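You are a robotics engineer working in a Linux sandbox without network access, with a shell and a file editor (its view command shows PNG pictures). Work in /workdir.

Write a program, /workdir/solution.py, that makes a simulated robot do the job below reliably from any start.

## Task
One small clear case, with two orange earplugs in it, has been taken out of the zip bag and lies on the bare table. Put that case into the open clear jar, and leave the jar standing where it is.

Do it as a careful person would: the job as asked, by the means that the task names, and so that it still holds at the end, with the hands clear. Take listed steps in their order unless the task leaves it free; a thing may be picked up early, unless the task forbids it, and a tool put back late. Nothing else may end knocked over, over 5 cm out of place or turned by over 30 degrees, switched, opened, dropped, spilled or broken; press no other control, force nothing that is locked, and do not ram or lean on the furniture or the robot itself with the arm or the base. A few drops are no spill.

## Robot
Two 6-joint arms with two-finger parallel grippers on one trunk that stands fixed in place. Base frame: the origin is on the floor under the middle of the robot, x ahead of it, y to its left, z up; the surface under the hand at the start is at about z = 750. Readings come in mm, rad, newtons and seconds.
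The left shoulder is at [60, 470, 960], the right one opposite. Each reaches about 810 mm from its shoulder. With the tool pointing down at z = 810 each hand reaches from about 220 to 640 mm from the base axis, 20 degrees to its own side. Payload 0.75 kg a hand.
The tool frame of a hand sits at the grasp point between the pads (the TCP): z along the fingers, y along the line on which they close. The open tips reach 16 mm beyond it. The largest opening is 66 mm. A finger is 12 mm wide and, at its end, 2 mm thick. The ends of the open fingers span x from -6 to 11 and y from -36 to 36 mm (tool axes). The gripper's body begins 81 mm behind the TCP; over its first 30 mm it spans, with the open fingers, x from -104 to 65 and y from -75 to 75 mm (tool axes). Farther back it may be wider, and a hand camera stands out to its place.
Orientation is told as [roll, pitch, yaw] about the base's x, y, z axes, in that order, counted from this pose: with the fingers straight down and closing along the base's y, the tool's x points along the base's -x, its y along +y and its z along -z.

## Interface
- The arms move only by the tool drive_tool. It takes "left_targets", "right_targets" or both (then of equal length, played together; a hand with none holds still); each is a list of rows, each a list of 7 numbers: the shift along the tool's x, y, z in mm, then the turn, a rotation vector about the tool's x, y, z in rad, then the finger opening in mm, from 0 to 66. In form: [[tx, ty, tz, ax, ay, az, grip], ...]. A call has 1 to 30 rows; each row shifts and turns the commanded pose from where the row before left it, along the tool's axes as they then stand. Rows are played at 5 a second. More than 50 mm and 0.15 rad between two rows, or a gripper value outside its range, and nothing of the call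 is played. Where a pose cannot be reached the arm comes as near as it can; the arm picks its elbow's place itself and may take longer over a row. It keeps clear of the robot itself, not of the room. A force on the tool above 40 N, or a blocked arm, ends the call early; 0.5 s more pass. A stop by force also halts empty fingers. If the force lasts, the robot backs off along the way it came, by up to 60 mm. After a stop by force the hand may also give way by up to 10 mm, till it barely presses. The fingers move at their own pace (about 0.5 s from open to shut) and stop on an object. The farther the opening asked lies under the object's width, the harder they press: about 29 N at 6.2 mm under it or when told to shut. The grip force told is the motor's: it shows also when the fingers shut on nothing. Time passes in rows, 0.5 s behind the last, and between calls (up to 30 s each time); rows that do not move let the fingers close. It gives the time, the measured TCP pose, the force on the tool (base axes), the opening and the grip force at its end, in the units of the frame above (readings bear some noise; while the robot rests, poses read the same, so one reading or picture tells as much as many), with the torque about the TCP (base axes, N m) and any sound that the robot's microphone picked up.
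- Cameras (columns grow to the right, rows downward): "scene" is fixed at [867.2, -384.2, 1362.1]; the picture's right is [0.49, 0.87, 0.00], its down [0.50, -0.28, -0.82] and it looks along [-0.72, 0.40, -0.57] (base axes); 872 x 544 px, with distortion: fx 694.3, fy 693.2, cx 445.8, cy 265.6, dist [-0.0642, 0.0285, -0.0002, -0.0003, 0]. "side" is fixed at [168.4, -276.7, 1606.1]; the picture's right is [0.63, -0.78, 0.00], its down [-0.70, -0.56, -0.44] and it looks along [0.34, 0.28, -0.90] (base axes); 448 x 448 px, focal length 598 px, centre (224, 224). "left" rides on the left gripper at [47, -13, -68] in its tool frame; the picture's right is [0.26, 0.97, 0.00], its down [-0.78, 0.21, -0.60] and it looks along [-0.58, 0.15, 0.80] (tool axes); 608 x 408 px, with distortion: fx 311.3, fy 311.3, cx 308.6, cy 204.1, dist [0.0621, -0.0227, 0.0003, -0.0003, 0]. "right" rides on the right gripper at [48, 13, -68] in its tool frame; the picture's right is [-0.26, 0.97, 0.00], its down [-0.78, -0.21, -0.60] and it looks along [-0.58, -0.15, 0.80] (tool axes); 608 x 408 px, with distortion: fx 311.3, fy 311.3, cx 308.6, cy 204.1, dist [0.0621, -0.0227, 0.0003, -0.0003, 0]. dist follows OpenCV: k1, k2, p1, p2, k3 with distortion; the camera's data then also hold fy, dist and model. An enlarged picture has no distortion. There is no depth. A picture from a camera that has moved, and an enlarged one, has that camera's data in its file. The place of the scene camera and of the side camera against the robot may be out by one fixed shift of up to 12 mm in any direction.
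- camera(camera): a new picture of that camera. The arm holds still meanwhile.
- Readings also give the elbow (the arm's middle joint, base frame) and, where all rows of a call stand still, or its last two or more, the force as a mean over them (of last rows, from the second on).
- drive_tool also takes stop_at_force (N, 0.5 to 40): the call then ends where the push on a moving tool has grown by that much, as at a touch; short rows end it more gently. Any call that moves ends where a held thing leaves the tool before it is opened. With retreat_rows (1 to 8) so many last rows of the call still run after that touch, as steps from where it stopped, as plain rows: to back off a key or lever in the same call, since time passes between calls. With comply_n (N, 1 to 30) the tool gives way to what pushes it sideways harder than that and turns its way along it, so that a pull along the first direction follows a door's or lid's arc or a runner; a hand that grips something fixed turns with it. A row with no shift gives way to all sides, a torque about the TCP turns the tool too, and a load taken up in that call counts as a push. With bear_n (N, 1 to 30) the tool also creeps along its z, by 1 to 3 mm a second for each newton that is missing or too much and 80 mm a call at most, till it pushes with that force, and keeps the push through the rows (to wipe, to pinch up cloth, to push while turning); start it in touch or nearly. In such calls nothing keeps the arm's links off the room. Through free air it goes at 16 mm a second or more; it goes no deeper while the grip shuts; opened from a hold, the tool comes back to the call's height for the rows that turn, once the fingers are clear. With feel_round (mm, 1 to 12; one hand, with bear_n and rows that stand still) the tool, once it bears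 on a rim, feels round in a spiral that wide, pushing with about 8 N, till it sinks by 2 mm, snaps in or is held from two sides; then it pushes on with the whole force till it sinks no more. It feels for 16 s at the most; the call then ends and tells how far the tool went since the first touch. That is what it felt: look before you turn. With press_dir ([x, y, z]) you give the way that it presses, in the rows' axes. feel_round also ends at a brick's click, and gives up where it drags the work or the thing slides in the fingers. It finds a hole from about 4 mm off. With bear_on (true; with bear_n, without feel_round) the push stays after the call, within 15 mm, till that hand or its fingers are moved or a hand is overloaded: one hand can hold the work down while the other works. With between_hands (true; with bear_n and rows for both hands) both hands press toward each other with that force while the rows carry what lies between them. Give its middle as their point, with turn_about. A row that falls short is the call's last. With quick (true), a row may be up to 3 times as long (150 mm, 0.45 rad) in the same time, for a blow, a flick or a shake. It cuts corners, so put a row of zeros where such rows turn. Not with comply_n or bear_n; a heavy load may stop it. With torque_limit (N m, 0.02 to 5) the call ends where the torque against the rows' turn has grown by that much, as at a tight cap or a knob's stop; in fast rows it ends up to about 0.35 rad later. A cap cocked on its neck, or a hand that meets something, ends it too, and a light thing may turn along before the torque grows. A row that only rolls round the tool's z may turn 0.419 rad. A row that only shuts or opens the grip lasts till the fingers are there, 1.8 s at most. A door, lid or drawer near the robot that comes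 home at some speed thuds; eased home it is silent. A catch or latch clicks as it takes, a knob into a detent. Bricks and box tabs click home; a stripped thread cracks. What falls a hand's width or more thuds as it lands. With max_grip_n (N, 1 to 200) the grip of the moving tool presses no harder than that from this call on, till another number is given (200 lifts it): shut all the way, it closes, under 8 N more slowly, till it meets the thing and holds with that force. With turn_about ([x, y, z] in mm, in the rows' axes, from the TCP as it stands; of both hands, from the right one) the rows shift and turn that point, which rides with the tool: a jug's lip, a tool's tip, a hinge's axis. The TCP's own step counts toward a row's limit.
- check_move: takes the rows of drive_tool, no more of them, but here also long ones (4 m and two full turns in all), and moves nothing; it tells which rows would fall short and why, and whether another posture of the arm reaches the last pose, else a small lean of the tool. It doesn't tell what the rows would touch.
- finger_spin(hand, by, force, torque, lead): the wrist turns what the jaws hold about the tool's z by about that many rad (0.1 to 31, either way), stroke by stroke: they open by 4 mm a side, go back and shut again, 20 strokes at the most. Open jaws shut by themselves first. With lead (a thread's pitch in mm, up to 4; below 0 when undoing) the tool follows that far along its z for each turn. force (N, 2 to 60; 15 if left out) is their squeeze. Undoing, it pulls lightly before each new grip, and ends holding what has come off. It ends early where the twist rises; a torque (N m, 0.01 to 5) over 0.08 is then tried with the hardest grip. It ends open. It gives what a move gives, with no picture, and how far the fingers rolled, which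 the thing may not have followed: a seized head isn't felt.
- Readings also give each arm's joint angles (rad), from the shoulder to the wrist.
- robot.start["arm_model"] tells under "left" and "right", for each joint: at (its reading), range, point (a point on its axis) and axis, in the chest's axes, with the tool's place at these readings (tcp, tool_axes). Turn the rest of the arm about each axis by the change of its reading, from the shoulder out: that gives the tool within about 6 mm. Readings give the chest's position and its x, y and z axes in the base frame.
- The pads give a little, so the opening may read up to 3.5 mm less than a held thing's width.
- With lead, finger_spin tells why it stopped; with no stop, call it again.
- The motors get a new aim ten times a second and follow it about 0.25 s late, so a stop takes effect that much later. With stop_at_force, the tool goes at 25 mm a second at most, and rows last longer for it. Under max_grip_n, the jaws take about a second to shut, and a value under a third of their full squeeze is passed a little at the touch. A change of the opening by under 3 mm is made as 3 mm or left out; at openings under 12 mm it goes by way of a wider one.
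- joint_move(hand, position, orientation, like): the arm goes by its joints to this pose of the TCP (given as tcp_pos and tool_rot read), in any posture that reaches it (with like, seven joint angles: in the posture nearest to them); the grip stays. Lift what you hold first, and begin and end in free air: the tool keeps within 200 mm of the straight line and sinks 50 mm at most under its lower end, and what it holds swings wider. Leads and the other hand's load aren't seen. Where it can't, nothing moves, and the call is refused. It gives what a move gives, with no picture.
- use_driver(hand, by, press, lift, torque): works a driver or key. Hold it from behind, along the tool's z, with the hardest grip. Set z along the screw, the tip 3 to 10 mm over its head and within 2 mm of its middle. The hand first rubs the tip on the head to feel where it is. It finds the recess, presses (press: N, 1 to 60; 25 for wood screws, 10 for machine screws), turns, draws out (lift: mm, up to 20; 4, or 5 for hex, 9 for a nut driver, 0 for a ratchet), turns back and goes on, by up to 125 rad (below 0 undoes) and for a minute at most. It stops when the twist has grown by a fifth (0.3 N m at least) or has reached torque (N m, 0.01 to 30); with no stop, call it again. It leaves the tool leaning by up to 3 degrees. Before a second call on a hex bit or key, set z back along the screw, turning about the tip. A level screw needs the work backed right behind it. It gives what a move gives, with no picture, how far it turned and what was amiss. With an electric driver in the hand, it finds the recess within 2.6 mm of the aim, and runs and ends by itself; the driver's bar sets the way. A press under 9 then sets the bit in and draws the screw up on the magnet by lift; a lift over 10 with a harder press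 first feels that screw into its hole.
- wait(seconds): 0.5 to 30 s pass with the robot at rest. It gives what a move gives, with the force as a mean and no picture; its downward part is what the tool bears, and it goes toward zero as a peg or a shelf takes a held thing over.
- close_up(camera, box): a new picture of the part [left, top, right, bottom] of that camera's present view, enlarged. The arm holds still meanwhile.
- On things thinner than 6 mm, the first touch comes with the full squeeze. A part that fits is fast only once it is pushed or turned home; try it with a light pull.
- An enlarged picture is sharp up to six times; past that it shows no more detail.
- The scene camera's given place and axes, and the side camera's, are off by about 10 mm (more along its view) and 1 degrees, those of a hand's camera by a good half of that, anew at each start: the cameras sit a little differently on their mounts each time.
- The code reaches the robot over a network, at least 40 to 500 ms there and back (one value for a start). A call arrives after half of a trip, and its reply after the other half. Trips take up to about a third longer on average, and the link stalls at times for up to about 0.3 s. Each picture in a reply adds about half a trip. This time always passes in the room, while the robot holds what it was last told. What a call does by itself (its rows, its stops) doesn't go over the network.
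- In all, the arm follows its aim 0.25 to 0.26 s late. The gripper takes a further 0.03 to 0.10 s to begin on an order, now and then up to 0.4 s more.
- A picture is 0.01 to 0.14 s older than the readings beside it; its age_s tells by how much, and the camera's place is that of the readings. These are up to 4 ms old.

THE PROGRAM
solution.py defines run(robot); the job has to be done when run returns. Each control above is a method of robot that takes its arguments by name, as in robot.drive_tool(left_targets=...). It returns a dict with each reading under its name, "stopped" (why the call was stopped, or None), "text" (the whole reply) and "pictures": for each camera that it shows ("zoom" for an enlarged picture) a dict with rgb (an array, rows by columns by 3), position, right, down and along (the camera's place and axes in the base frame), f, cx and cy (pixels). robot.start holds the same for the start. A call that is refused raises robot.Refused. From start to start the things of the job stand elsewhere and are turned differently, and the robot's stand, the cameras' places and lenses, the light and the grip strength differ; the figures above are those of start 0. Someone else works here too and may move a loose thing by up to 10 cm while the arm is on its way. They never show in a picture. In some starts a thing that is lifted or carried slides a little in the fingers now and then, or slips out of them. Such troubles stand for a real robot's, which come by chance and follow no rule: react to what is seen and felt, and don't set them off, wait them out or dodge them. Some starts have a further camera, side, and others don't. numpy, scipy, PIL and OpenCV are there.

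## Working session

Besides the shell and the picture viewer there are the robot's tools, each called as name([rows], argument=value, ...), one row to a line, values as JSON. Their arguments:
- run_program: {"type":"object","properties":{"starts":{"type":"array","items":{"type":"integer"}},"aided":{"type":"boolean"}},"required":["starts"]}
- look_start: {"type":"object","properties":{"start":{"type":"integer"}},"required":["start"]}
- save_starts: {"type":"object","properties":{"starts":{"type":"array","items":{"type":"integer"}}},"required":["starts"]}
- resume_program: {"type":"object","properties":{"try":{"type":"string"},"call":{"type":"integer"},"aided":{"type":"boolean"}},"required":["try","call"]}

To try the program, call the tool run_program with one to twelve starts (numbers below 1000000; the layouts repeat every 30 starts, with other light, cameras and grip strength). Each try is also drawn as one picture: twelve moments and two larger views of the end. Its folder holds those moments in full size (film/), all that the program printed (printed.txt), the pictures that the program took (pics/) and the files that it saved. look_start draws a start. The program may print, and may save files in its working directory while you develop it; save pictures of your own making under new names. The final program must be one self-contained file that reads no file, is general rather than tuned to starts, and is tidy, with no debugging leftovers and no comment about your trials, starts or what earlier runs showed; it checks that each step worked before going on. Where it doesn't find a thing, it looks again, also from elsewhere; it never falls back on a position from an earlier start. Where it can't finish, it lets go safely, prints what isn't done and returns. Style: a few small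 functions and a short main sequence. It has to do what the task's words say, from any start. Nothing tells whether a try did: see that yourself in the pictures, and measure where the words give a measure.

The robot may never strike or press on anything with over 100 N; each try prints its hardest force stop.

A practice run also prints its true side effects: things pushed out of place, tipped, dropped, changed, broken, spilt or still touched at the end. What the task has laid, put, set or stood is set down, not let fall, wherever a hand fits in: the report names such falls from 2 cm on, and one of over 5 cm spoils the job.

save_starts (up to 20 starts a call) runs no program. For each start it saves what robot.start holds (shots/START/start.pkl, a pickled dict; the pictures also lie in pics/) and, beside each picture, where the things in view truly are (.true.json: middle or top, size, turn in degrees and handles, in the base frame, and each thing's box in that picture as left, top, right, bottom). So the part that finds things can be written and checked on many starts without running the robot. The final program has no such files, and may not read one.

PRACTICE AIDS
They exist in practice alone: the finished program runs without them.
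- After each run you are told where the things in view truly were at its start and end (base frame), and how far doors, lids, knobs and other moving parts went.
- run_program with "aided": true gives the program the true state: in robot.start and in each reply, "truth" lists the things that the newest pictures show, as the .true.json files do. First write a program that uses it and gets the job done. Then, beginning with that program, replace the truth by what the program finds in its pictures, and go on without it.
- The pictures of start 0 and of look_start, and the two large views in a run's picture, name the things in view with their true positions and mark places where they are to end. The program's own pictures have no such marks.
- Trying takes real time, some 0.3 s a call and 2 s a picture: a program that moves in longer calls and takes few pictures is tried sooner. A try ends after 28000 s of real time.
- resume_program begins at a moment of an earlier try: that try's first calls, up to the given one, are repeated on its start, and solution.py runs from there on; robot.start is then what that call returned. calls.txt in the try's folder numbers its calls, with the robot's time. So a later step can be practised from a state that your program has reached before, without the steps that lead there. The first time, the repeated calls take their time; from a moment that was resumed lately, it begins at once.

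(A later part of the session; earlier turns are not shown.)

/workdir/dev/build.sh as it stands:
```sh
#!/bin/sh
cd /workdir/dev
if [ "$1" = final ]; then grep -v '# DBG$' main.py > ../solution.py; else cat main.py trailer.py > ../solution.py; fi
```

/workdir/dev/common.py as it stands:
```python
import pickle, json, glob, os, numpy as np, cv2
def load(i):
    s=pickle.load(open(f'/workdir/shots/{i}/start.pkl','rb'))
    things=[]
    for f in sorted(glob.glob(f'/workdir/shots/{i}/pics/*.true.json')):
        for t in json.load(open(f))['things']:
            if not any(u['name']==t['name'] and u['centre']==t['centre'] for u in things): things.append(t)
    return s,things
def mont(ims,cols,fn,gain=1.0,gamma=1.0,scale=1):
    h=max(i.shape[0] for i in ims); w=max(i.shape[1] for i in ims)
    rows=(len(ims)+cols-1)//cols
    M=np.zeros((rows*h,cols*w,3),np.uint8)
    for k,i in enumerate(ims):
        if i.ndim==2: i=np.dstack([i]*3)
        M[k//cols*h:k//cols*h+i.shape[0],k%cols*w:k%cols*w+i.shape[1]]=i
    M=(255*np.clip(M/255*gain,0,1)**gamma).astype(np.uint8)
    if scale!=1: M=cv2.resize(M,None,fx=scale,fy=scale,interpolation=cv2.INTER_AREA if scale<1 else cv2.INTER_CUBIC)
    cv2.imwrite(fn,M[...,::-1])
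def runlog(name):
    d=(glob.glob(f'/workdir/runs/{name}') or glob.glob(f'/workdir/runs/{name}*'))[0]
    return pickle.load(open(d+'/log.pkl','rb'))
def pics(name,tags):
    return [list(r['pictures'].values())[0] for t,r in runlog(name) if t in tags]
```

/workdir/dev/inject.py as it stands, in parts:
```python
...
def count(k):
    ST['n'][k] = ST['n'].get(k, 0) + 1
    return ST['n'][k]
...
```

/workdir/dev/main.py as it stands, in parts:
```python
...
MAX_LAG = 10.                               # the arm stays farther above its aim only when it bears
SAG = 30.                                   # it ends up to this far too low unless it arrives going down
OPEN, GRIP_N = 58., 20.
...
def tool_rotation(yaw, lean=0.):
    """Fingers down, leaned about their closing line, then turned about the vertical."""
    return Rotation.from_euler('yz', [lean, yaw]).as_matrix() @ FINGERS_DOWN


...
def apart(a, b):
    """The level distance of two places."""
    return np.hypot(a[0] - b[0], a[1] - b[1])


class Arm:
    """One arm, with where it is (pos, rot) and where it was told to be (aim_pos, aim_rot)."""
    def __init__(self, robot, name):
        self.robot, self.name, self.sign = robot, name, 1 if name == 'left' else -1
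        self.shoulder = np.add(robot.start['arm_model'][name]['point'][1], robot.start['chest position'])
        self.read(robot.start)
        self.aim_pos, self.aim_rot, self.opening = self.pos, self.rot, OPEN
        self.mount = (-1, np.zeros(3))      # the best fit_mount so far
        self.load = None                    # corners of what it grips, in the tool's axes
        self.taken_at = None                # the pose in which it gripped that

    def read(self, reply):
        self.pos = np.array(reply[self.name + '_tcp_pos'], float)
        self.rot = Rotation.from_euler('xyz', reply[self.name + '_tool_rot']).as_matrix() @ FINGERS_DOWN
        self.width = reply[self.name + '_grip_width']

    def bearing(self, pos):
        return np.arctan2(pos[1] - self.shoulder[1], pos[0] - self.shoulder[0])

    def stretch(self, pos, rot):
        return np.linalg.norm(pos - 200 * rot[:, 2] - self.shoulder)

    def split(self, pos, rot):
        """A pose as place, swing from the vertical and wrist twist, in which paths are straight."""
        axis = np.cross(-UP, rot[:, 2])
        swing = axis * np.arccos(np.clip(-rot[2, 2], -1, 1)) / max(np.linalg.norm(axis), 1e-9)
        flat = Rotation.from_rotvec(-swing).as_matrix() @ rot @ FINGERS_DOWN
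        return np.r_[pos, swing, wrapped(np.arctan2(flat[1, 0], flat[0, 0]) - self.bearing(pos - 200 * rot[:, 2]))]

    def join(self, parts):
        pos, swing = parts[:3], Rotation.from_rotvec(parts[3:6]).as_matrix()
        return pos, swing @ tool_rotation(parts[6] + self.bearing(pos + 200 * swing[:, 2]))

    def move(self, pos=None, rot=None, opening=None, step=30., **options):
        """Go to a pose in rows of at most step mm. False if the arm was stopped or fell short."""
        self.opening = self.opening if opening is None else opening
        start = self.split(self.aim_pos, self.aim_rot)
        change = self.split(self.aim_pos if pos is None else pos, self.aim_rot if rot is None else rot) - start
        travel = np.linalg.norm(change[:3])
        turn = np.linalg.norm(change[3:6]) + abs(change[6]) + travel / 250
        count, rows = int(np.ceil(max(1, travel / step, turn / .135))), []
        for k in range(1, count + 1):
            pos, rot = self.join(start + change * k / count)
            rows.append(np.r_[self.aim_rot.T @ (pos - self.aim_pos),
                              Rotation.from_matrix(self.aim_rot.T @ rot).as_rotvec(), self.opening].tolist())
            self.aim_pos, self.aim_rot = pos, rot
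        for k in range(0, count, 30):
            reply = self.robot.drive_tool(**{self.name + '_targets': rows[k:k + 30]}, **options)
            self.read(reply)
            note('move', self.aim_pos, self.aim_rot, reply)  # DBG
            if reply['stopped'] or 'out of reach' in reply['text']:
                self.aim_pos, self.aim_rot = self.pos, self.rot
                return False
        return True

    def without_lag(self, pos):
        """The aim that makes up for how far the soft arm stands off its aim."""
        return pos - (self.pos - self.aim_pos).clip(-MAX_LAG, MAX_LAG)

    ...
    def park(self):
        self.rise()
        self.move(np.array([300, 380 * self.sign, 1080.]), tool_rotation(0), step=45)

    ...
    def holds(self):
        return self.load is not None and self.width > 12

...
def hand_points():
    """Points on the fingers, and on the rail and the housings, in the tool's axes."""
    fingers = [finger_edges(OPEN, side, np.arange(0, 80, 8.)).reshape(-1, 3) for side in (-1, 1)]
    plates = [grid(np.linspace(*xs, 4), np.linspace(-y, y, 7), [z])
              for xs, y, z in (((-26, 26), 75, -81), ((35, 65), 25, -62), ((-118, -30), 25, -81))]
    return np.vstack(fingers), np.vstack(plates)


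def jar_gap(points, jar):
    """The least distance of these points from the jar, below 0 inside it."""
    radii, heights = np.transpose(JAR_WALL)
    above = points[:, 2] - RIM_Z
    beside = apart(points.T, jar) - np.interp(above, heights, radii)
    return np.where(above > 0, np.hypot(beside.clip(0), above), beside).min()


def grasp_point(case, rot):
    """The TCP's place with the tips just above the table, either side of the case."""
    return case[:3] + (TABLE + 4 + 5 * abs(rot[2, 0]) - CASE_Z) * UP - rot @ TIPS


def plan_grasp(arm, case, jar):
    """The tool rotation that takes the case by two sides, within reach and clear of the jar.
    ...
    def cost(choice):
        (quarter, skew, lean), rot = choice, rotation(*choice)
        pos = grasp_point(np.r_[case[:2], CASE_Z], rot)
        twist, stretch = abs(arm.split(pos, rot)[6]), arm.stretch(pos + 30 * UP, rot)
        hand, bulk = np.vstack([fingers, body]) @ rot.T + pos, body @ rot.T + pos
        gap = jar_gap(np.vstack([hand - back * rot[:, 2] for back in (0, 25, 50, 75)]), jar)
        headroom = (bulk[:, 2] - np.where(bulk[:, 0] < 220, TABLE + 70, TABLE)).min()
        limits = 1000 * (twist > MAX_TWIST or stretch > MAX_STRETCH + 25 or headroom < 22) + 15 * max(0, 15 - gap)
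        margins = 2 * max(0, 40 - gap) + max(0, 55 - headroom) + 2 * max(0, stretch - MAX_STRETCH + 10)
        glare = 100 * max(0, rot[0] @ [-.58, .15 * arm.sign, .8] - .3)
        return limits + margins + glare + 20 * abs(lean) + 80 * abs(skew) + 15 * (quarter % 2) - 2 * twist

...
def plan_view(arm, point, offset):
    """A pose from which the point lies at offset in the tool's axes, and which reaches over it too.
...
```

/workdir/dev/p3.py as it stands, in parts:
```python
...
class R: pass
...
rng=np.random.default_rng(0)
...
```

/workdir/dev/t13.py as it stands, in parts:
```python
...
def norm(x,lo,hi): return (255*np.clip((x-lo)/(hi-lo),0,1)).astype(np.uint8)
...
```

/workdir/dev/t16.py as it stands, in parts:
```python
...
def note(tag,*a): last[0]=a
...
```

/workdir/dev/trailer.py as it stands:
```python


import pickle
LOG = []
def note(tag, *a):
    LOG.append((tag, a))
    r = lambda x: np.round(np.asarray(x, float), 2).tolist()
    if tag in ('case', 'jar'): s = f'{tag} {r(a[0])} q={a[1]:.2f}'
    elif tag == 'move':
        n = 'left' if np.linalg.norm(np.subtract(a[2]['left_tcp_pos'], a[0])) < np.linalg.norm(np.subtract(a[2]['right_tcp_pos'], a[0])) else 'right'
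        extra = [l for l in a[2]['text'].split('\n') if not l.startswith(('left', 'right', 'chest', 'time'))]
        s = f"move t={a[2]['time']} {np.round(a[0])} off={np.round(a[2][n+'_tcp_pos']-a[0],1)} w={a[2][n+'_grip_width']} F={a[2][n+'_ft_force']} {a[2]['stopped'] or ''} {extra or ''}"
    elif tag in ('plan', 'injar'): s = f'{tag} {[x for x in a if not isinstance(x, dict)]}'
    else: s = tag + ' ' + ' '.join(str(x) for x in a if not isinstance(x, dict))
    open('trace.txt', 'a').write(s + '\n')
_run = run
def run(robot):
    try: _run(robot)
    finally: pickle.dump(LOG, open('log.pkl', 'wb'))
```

View /workdir/dev/m.png

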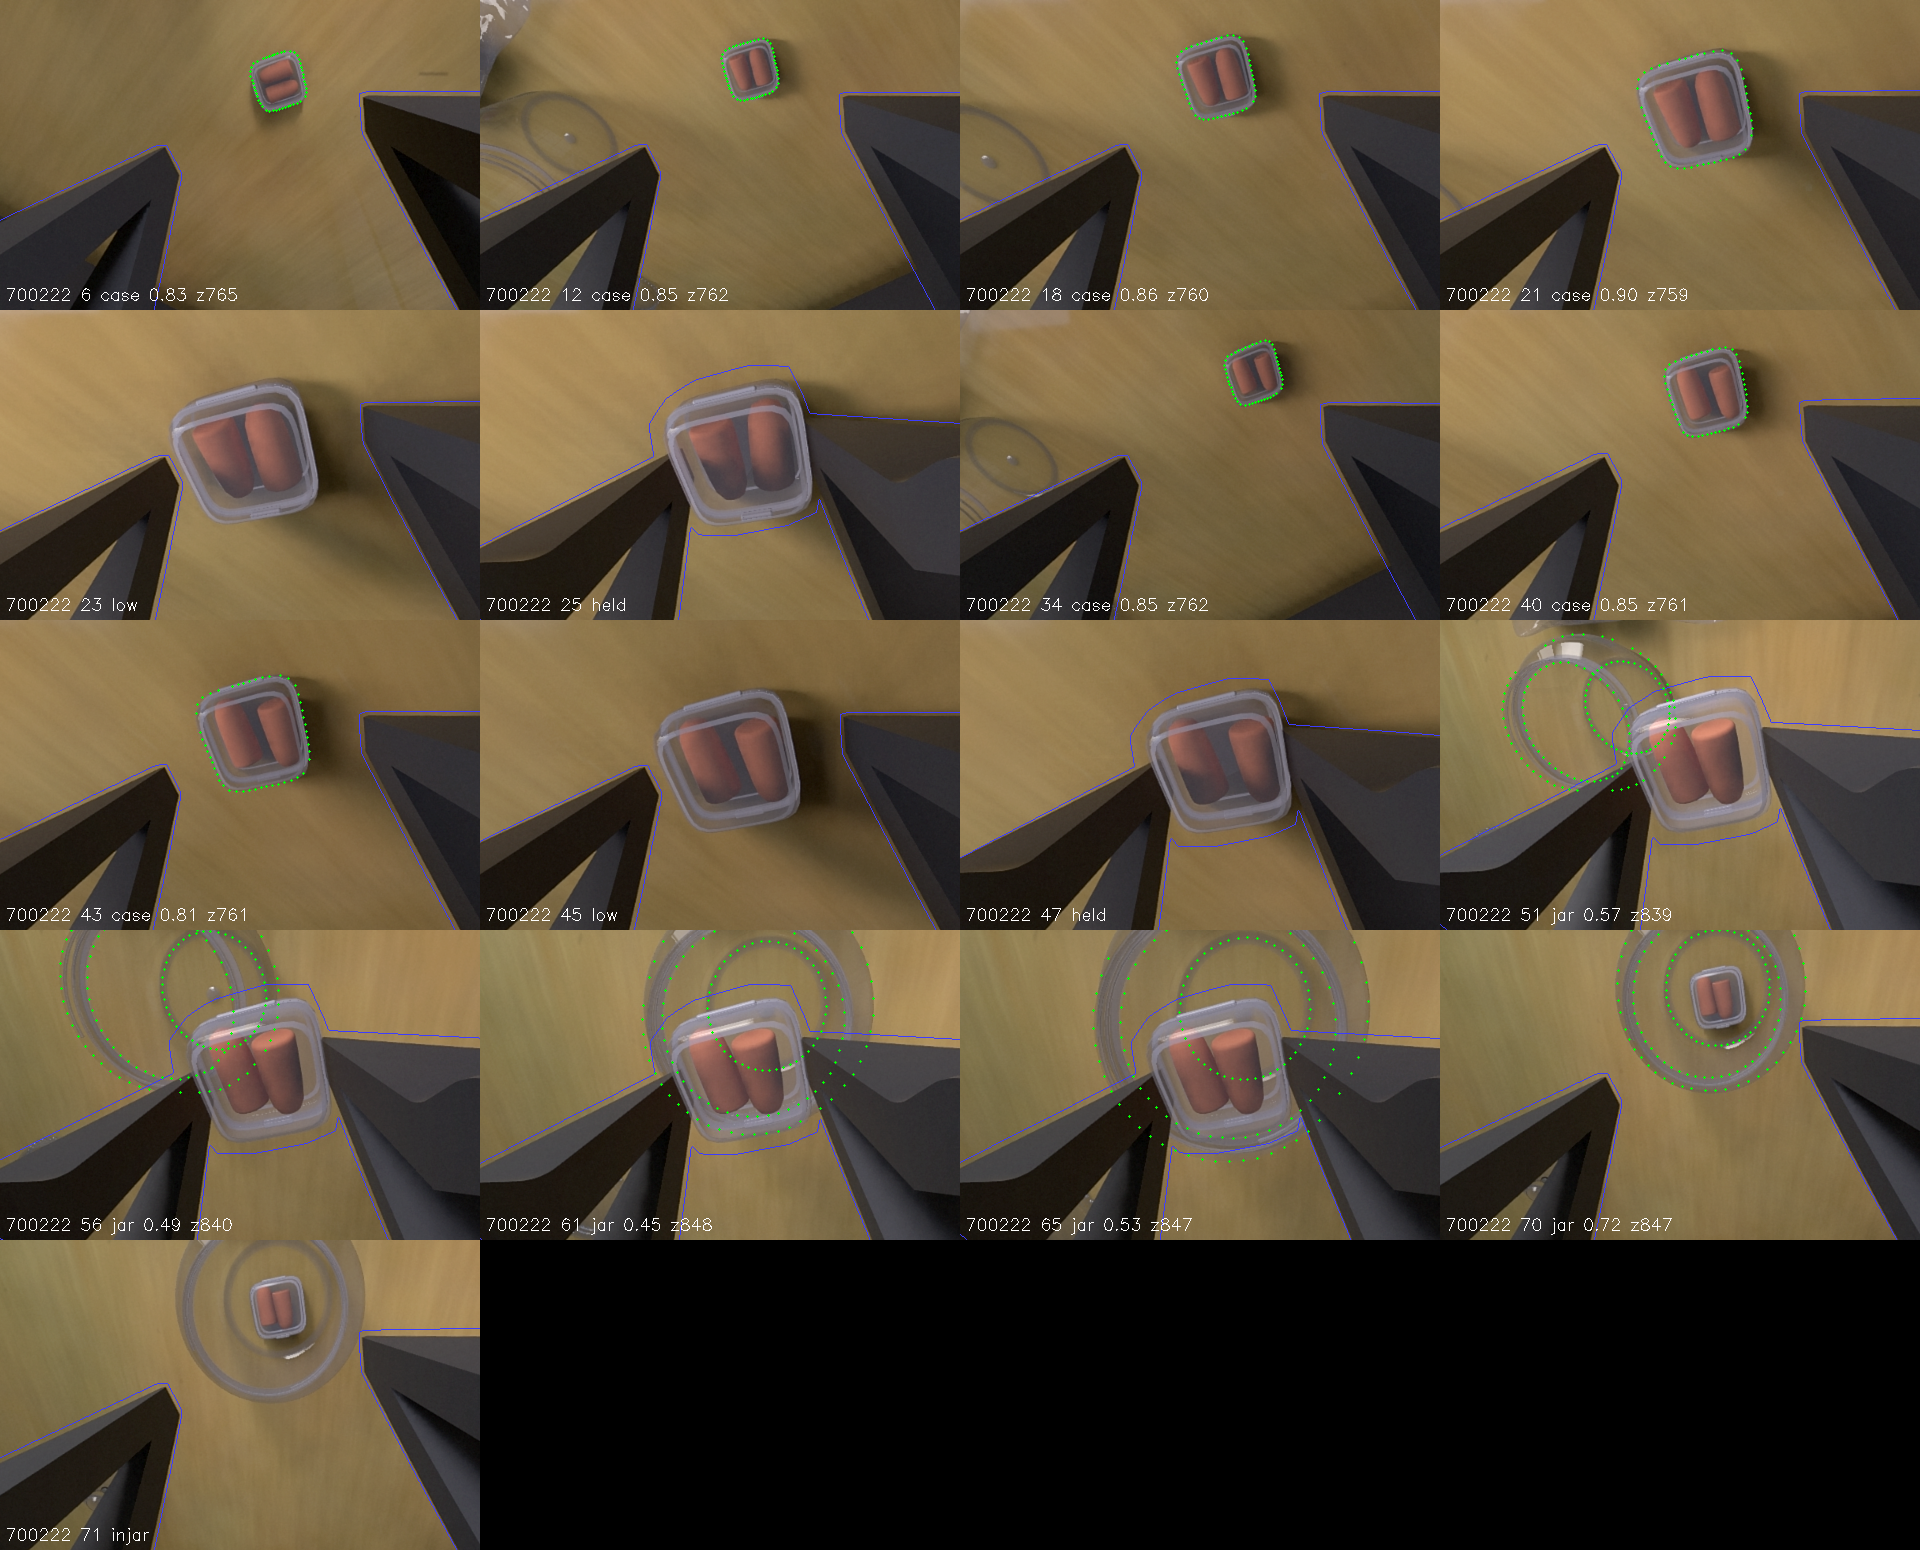

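```bash
cd /workdir/dev && grep -B3 -A8 'left the tool' ../runs/014_start700222/trace.txt | cut -c1-170 | head -16; cat > mv.py <<'E'
from common import *
import main as M
for d in sorted(glob.glob('/workdir/runs/0*')):
    if not os.path.exists(d+'/log.pkl') or d.split('/')[-1][:3] in('011','012'): continue
    L=pickle.load(open(d+'/log.pkl','rb'));C=[]
    for t,a in L:
        if t=='held':break
        if t=='case' and a[1]>.45: C.append(a[0])
    if C and max(M.apart(c,C[0]) for c in C)>28: print(d[-14:],np.round(C)[:,:2].tolist())
class Rb: pass
s,_=load(29);rb=Rb();rb.start=s
arm=M.Arm(rb,'right');fingers,body=M.hand_points()
case=np.array([537,-151,758,np.radians(34)]);jar=np.array([605,-48,850.])
for q in range(4):
  for sk in (-.4,-.2,0,.2,.4):
    best=[]
    for lean in range(-40,41,5):
        rot=M.tool_rotation(case[3]+q*np.pi/2+sk,np.radians(lean));pos=M.grasp_point(case,rot)
        tw,st=arm.split(pos,rot)[6],arm.stretch(pos+30*M.UP,rot)
        hand=np.vstack([fingers,body])@rot.T+pos
        gap=M.jar_gap(np.vstack([hand-b*rot[:,2] for b in (0,25,50,75)]),jar)
        gl=100*max(0,rot[0]@[-.58,-.15,.8]-.3)
        if abs(tw)<2.75 and st<600: best.append((round(2*max(0,40-gap)+2*max(0,st-565)+gl+20*abs(np.radians(lean))+15*(q%2)+80*abs(sk)),lean,round(gap),round(st),round(gl),round(tw,2)))
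    if best: print(q,sk,min(best))
E
python mv.py
```

```text
move t=48.5 [ 431. -258.  767.] off=[0.8 0.7 2.7] w=34.7 F=[0.9, 0.7, 4.5]  
held 
move t=50.5 [ 431. -258.  817.] off=[ -6.2  -3.  -13.5] w=34.7 F=[-1.3, -2.0, -9.1]  
move t=52.9 [ 431. -258.  939.] off=[ -3.2  -1.  -71.1] w=0.0 F=[-3.1, -2.3, -0.9] stopped in row 5 (right hand): the held thing left the tool; the commanded pose is now 
move t=54.3 [ 428. -259.  867.] off=[0. 0. 0.] w=58.2 F=[-1.0, -1.2, 0.3]  
move t=55.6 [ 428. -259.  925.] off=[ -2.4  -1.1 -13.9] w=58.2 F=[-1.1, 0.6, -8.7]  
move t=61.4 [ 300. -380. 1080.] off=[ 2.1  1.4 -4.8] w=58.2 F=[6.6, 3.0, -2.0]  
case [407.34, -305.01, 763.54, 2.65] q=0.83
plan ['0s0.0', 0, -4]
move t=69.7 [ 419. -311.  930.] off=[-2.  -1.8 -0.1] w=58.2 F=[-12.7, -5.6, -0.2]  
case [394.06, -317.34, 762.45, 2.75] q=0.85
jar [507.07, -104.25, 844.09, -0.01, 0.02] q=0.43Traceback (most recent call last):
  File "/workdir/dev/mv.py", line 8, in <module>
    if t=='case' and a[1]>.45: C.append(a[0])
                     ~^^^
KeyError: 1
```

```bash
cd /workdir/dev && sed -i "s/if t=='case' and a\[1\]>.45/if t=='case' and isinstance(a,tuple) and a[1]>.45/" mv.py && python mv.py
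```

```text
s/008_start129 [[418.0, -68.0], [428.0, -43.0], [423.0, -58.0], [414.0, -55.0], [417.0, -57.0], [402.0, -90.0], [390.0, -73.0], [391.0, -77.0], [387.0, -76.0], [385.0, -76.0]]
s/009_start219 [[406.0, -78.0], [407.0, -51.0], [397.0, -49.0], [394.0, -48.0]]
0 -0.4 (92, -20, 40, 507, 53, np.float64(-0.45))
0 -0.2 (74, -20, 40, 502, 51, np.float64(-0.22))
0 0 (58, -20, 38, 501, 46, np.float64(0.0))
0 0.2 (65, -20, 38, 502, 38, np.float64(0.23))
0 0.4 (69, -20, 38, 507, 27, np.float64(0.46))
1 -0.4 (54, -20, 41, 550, 0, np.float64(1.3))
1 -0.2 (42, -30, 40, 563, 0, np.float64(1.56))
1 0 (80, -25, 28, 582, 0, np.float64(1.73))
1 0.2 (98, 20, 10, 564, 0, np.float64(1.65))
1 0.4 (93, 40, 24, 535, 0, np.float64(1.73))
2 -0.4 (38, 15, 40, 524, 0, np.float64(2.7))
2 0.4 (37, 15, 44, 524, 0, np.float64(-2.7))
3 -0.4 (53, 15, 40, 556, 0, np.float64(-1.87))
3 -0.2 (40, 25, 41, 564, 0, np.float64(-1.61))
3 0 (71, 20, 30, 579, 0, np.float64(-1.44))
3 0.2 (110, -5, 11, 572, 6, np.float64(-1.4))
3 0.4 (125, -10, 13, 561, 21, np.float64(-1.23))
```

```bash
cd /workdir/dev && python - <<'E'
s=open('main.py').read()
def rep(a,b):
    global s
    assert s.count(a)==1,a
    s=s.replace(a,b)
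rep("SAG = 30.  ","SAG = 36.  ")
rep("80 * abs(skew)","300 * skew ** 2")
rep('''        self.read(robot.start)
        self.aim_pos, self.aim_rot, self.opening = self.pos, self.rot, OPEN
        self.mount = (-1, np.zeros(3))      # the best fit_mount so far
        self.load = None                    # corners of what it grips, in the tool's axes
        self.taken_at = None                # the pose in which it gripped that
''','''        self.mount = (-1, np.zeros(3))      # the best fit_mount so far
        self.load = None                    # corners of what it grips, in the tool's axes
        self.taken_at = None                # the pose in which it gripped that
        self.read(robot.start)
        self.aim_pos, self.aim_rot, self.opening = self.pos, self.rot, OPEN
''')
rep('''        self.width = reply[self.name + '_grip_width']
''','''        self.width = reply[self.name + '_grip_width']
        if self.width < 12:
            self.load = None
''')
rep("return self.load is not None and self.width > 12","return self.load is not None")
open('main.py','w').write(s)
E
cat > rows.py <<'E'
from common import *
import main as M
M.note=lambda *a:None
s,_=load(29)
class Rb:
    start=s;worst=np.zeros(2)
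    def drive_tool(self,right_targets,**k):
        r=np.array(right_targets);self.worst=np.maximum(self.worst,[np.linalg.norm(r[:,:3],axis=1).max(),np.linalg.norm(r[:,3:6],axis=1).max()])
        return dict(s,stopped=None,text='')
rb=Rb();arm=M.Arm(rb,'right');rng=np.random.default_rng(1)
for i in range(400):
    p=np.r_[rng.uniform([230,-480],[700,150]),850.]
    k=rng.integers(4);w0=rb.worst.copy()
    if k==0: arm.move(np.array([300,-380,1080.]),M.tool_rotation(0),step=45)
    elif k==1: arm.move(*M.plan_view(arm,p,[8,-85,100]))
    else:
        c=np.r_[p[:2],758,rng.uniform(0,6)];a=rng.uniform(0,6.3);rot=M.plan_grasp(arm,c,p+rng.uniform(58,200)*np.array([np.cos(a),np.sin(a),0]))
        arm.move(M.grasp_point(c,rot)-rot@[-15,0,160],rot)
    if (rb.worst>w0).any(): print(i,k,np.round(p),rb.worst.round(3))
E
python rows.py; cat p3.py | head -30
```

```text
0 0 [471. 119. 850.] [1.8256e+01 1.6000e-02]
2 1 [429.  41. 850.] [18.256  0.064]
3 1 [ 488. -463.  850.] [27.33   0.064]
4 3 [ 584. -141.  850.] [27.33   0.104]
6 0 [ 326. -315.  850.] [27.33  0.12]
26 2 [409. -23. 850.] [27.33   0.123]
109 0 [ 273. -348.  850.] [27.33   0.124]
118 1 [ 500. -397.  850.] [29.74   0.124]
128 2 [ 355. -467.  850.] [29.74   0.166]
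345 1 [231. -48. 850.] [29.861  0.166]
from common import *
import main as M,time
from main import *
M.note=lambda *a:None
class R: pass
s,t=load(9);r=R();r.start=s;arm=M.Arm(r,'right')
fingers, body = hand_points();H=np.vstack([fingers, body])
def evalu(case,jar,rot):
    pos=grasp_point(case,rot);hand=H@rot.T+pos
    return min(jar_gap(hand-b*rot[:,2],jar) for b in(0,25,50,75)),arm.stretch(pos,rot),(body@rot.T+pos)[:,2].min()-750,abs(arm.split(pos,rot)[6])
rng=np.random.default_rng(0)
if __name__=='__main__':
  for d in(62,70,80,90,100):
    out=[]
    for k in range(50):
        jar=np.array([rng.choice([505,505,555,605]),rng.choice([-48,-98]),850.]);a=np.radians(rng.uniform(130,300))
        case=np.r_[jar[0]+d*np.cos(a),jar[1]+d*np.sin(a),758,rng.uniform(0,np.pi)]
        out.append(evalu(case,jar,M.plan_grasp(arm,case,jar)))
    o=np.array(out);print(d,'gap',np.percentile(o[:,0],[0,10,25,50]).round(),'stretch',np.percentile(o[:,1],[50,90,100]).round(),'head',o[:,2].min().round(),'tw',o[:,3].max().round(2))
```

```bash
cd /workdir/dev && python - <<'E'
s=open('main.py').read()
def rep(a,b):
    global s
    assert s.count(a)==1,a
    s=s.replace(a,b)
a=s.index('    def move(self, pos=None');b=s.index('    def without_lag')
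s=s[:a]+'''    def rows(self, pos, rot, count):
        """So many rows from the aim to this pose."""
        way = np.linspace(self.split(self.aim_pos, self.aim_rot), self.split(pos, rot), count + 1)
        poses = [self.join(parts) for parts in way]
        return np.array([np.r_[rot0.T @ (pos1 - pos0), Rotation.from_matrix(rot0.T @ rot1).as_rotvec(), self.opening]
                         for (pos0, rot0), (pos1, rot1) in zip(poses, poses[1:])])

    def move(self, pos=None, rot=None, opening=None, step=36., **options):
        """Go to a pose in rows of at most step mm. False if the arm was stopped or fell short."""
        pos, rot = self.aim_pos if pos is None else pos, self.aim_rot if rot is None else rot
        self.opening = self.opening if opening is None else opening
        turn = 20 * np.linalg.norm(self.rows(pos, rot, 20)[:, 3:6], axis=1).max()
        rows = self.rows(pos, rot, int(np.linalg.norm(pos - self.aim_pos) / step + turn / .14) + 1)
        self.aim_pos, self.aim_rot = pos, rot
        for k in range(0, len(rows), 30):
            reply = self.robot.drive_tool(**{self.name + '_targets': rows[k:k + 30].tolist()}, **options)
            self.read(reply)
            note('move', self.aim_pos, self.aim_rot, reply)  # DBG
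            if reply['stopped'] or 'out of reach' in reply['text']:
                self.aim_pos, self.aim_rot = self.pos, self.rot
                return False
        return True

'''+s[b:]
rep("tool_rotation(0), step=45)","tool_rotation(0))")
open('main.py','w').write(s)
E
sed -i 's/,step=45//' rows.py; python rows.py | tail -3; python p3.py; python - <<'E'
import sys;sys.path.insert(0,'/workdir/dev')
from common import *
import main as M
class Rb: pass
s,_=load(29);rb=Rb();rb.start=s
arm=M.Arm(rb,'right');rng=np.random.default_rng(0);e=0
from scipy.spatial.transform import Rotation as R
for i in range(500):
    p=rng.uniform([300,-400,760],[650,100,1100]);r=R.from_rotvec(rng.normal(0,.3,3)).as_matrix()@M.tool_rotation(rng.uniform(0,7))
    q,t=arm.join(arm.split(p,r));e=max(e,abs(t-r).max(),abs(p-q).max())
print('split/join error',e)
M.note=lambda *a:print(a[1:],end=' ')
for i in range(30):
    _,T=load(i);c=min((t for t in T if t['name']=='earplug case'),key=lambda t:t['centre'][0]);j=[t for t in T if t['name']=='knobbed jar'][0]
    k=[k for k in c if 'turn' in k or 'yaw' in k][0]
    print(i,end='');M.plan_grasp(arm,np.r_[c['centre'][:2],758,np.radians(c[k]-90)],np.r_[j['centre'][:2],850])
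E
./build.sh
```

```text
165 2 [ 613. -343.  850.] [29.842  0.131]
379 3 [419.  39. 850.] [29.842  0.132]
381 2 [489.  17. 850.] [32.133  0.132]
62 gap [ 4. 13. 15. 15.] stretch [513. 574. 599.] head 25.0 tw 2.29
70 gap [10. 15. 15. 17.] stretch [494. 584. 593.] head 25.0 tw 2.73
80 gap [-15.  16.  18.  24.] stretch [526. 569. 597.] head 25.0 tw 2.75
90 gap [17. 18. 24. 28.] stretch [493. 563. 592.] head 25.0 tw 2.75
100 gap [21. 23. 34. 37.] stretch [520. 566. 580.] head 25.0 tw 2.74
split/join error 4.81906181626357e-15
0('2s0.0', 0, -5) 1('2s0.0', 0, -3) 2('0s0.0', 0, -3) 3('0s0.0', 0, -5) 4('2s0.0', 0, -5) 5('1s0.0', 20, 19) 6('0s0.0', 0, -3) 7('2s0.0', 0, -4) 8('2s0.0', 0, -5) 9('1s0.0', 25, 30) 10('0s0.0', 20, 2) 11('2s0.0', 10, -2) 12('0s0.2', 20, 19) 13('0s0.0', 10, 0) 14('0s0.0', 10, -2) 15('3s0.0', 5, 13) 16('3s0.0', 20, 25) 17('2s0.0', 20, 3) 18('0s0.0', 0, -4) 19('0s0.0', 0, -5) 20('2s0.0', 0, -4) 21('0s0.0', 5, -4) 22('0s0.0', 0, -4) 23('2s0.0', 0, -5) 24('1s0.0', 30, 44) 25('2s0.0', 0, -3) 26('0s0.0', 20, 8) 27('0s0.0', 0, -4) 28('0s0.0', 0, -5) 29('3s-0.2', 20, 35) 
```

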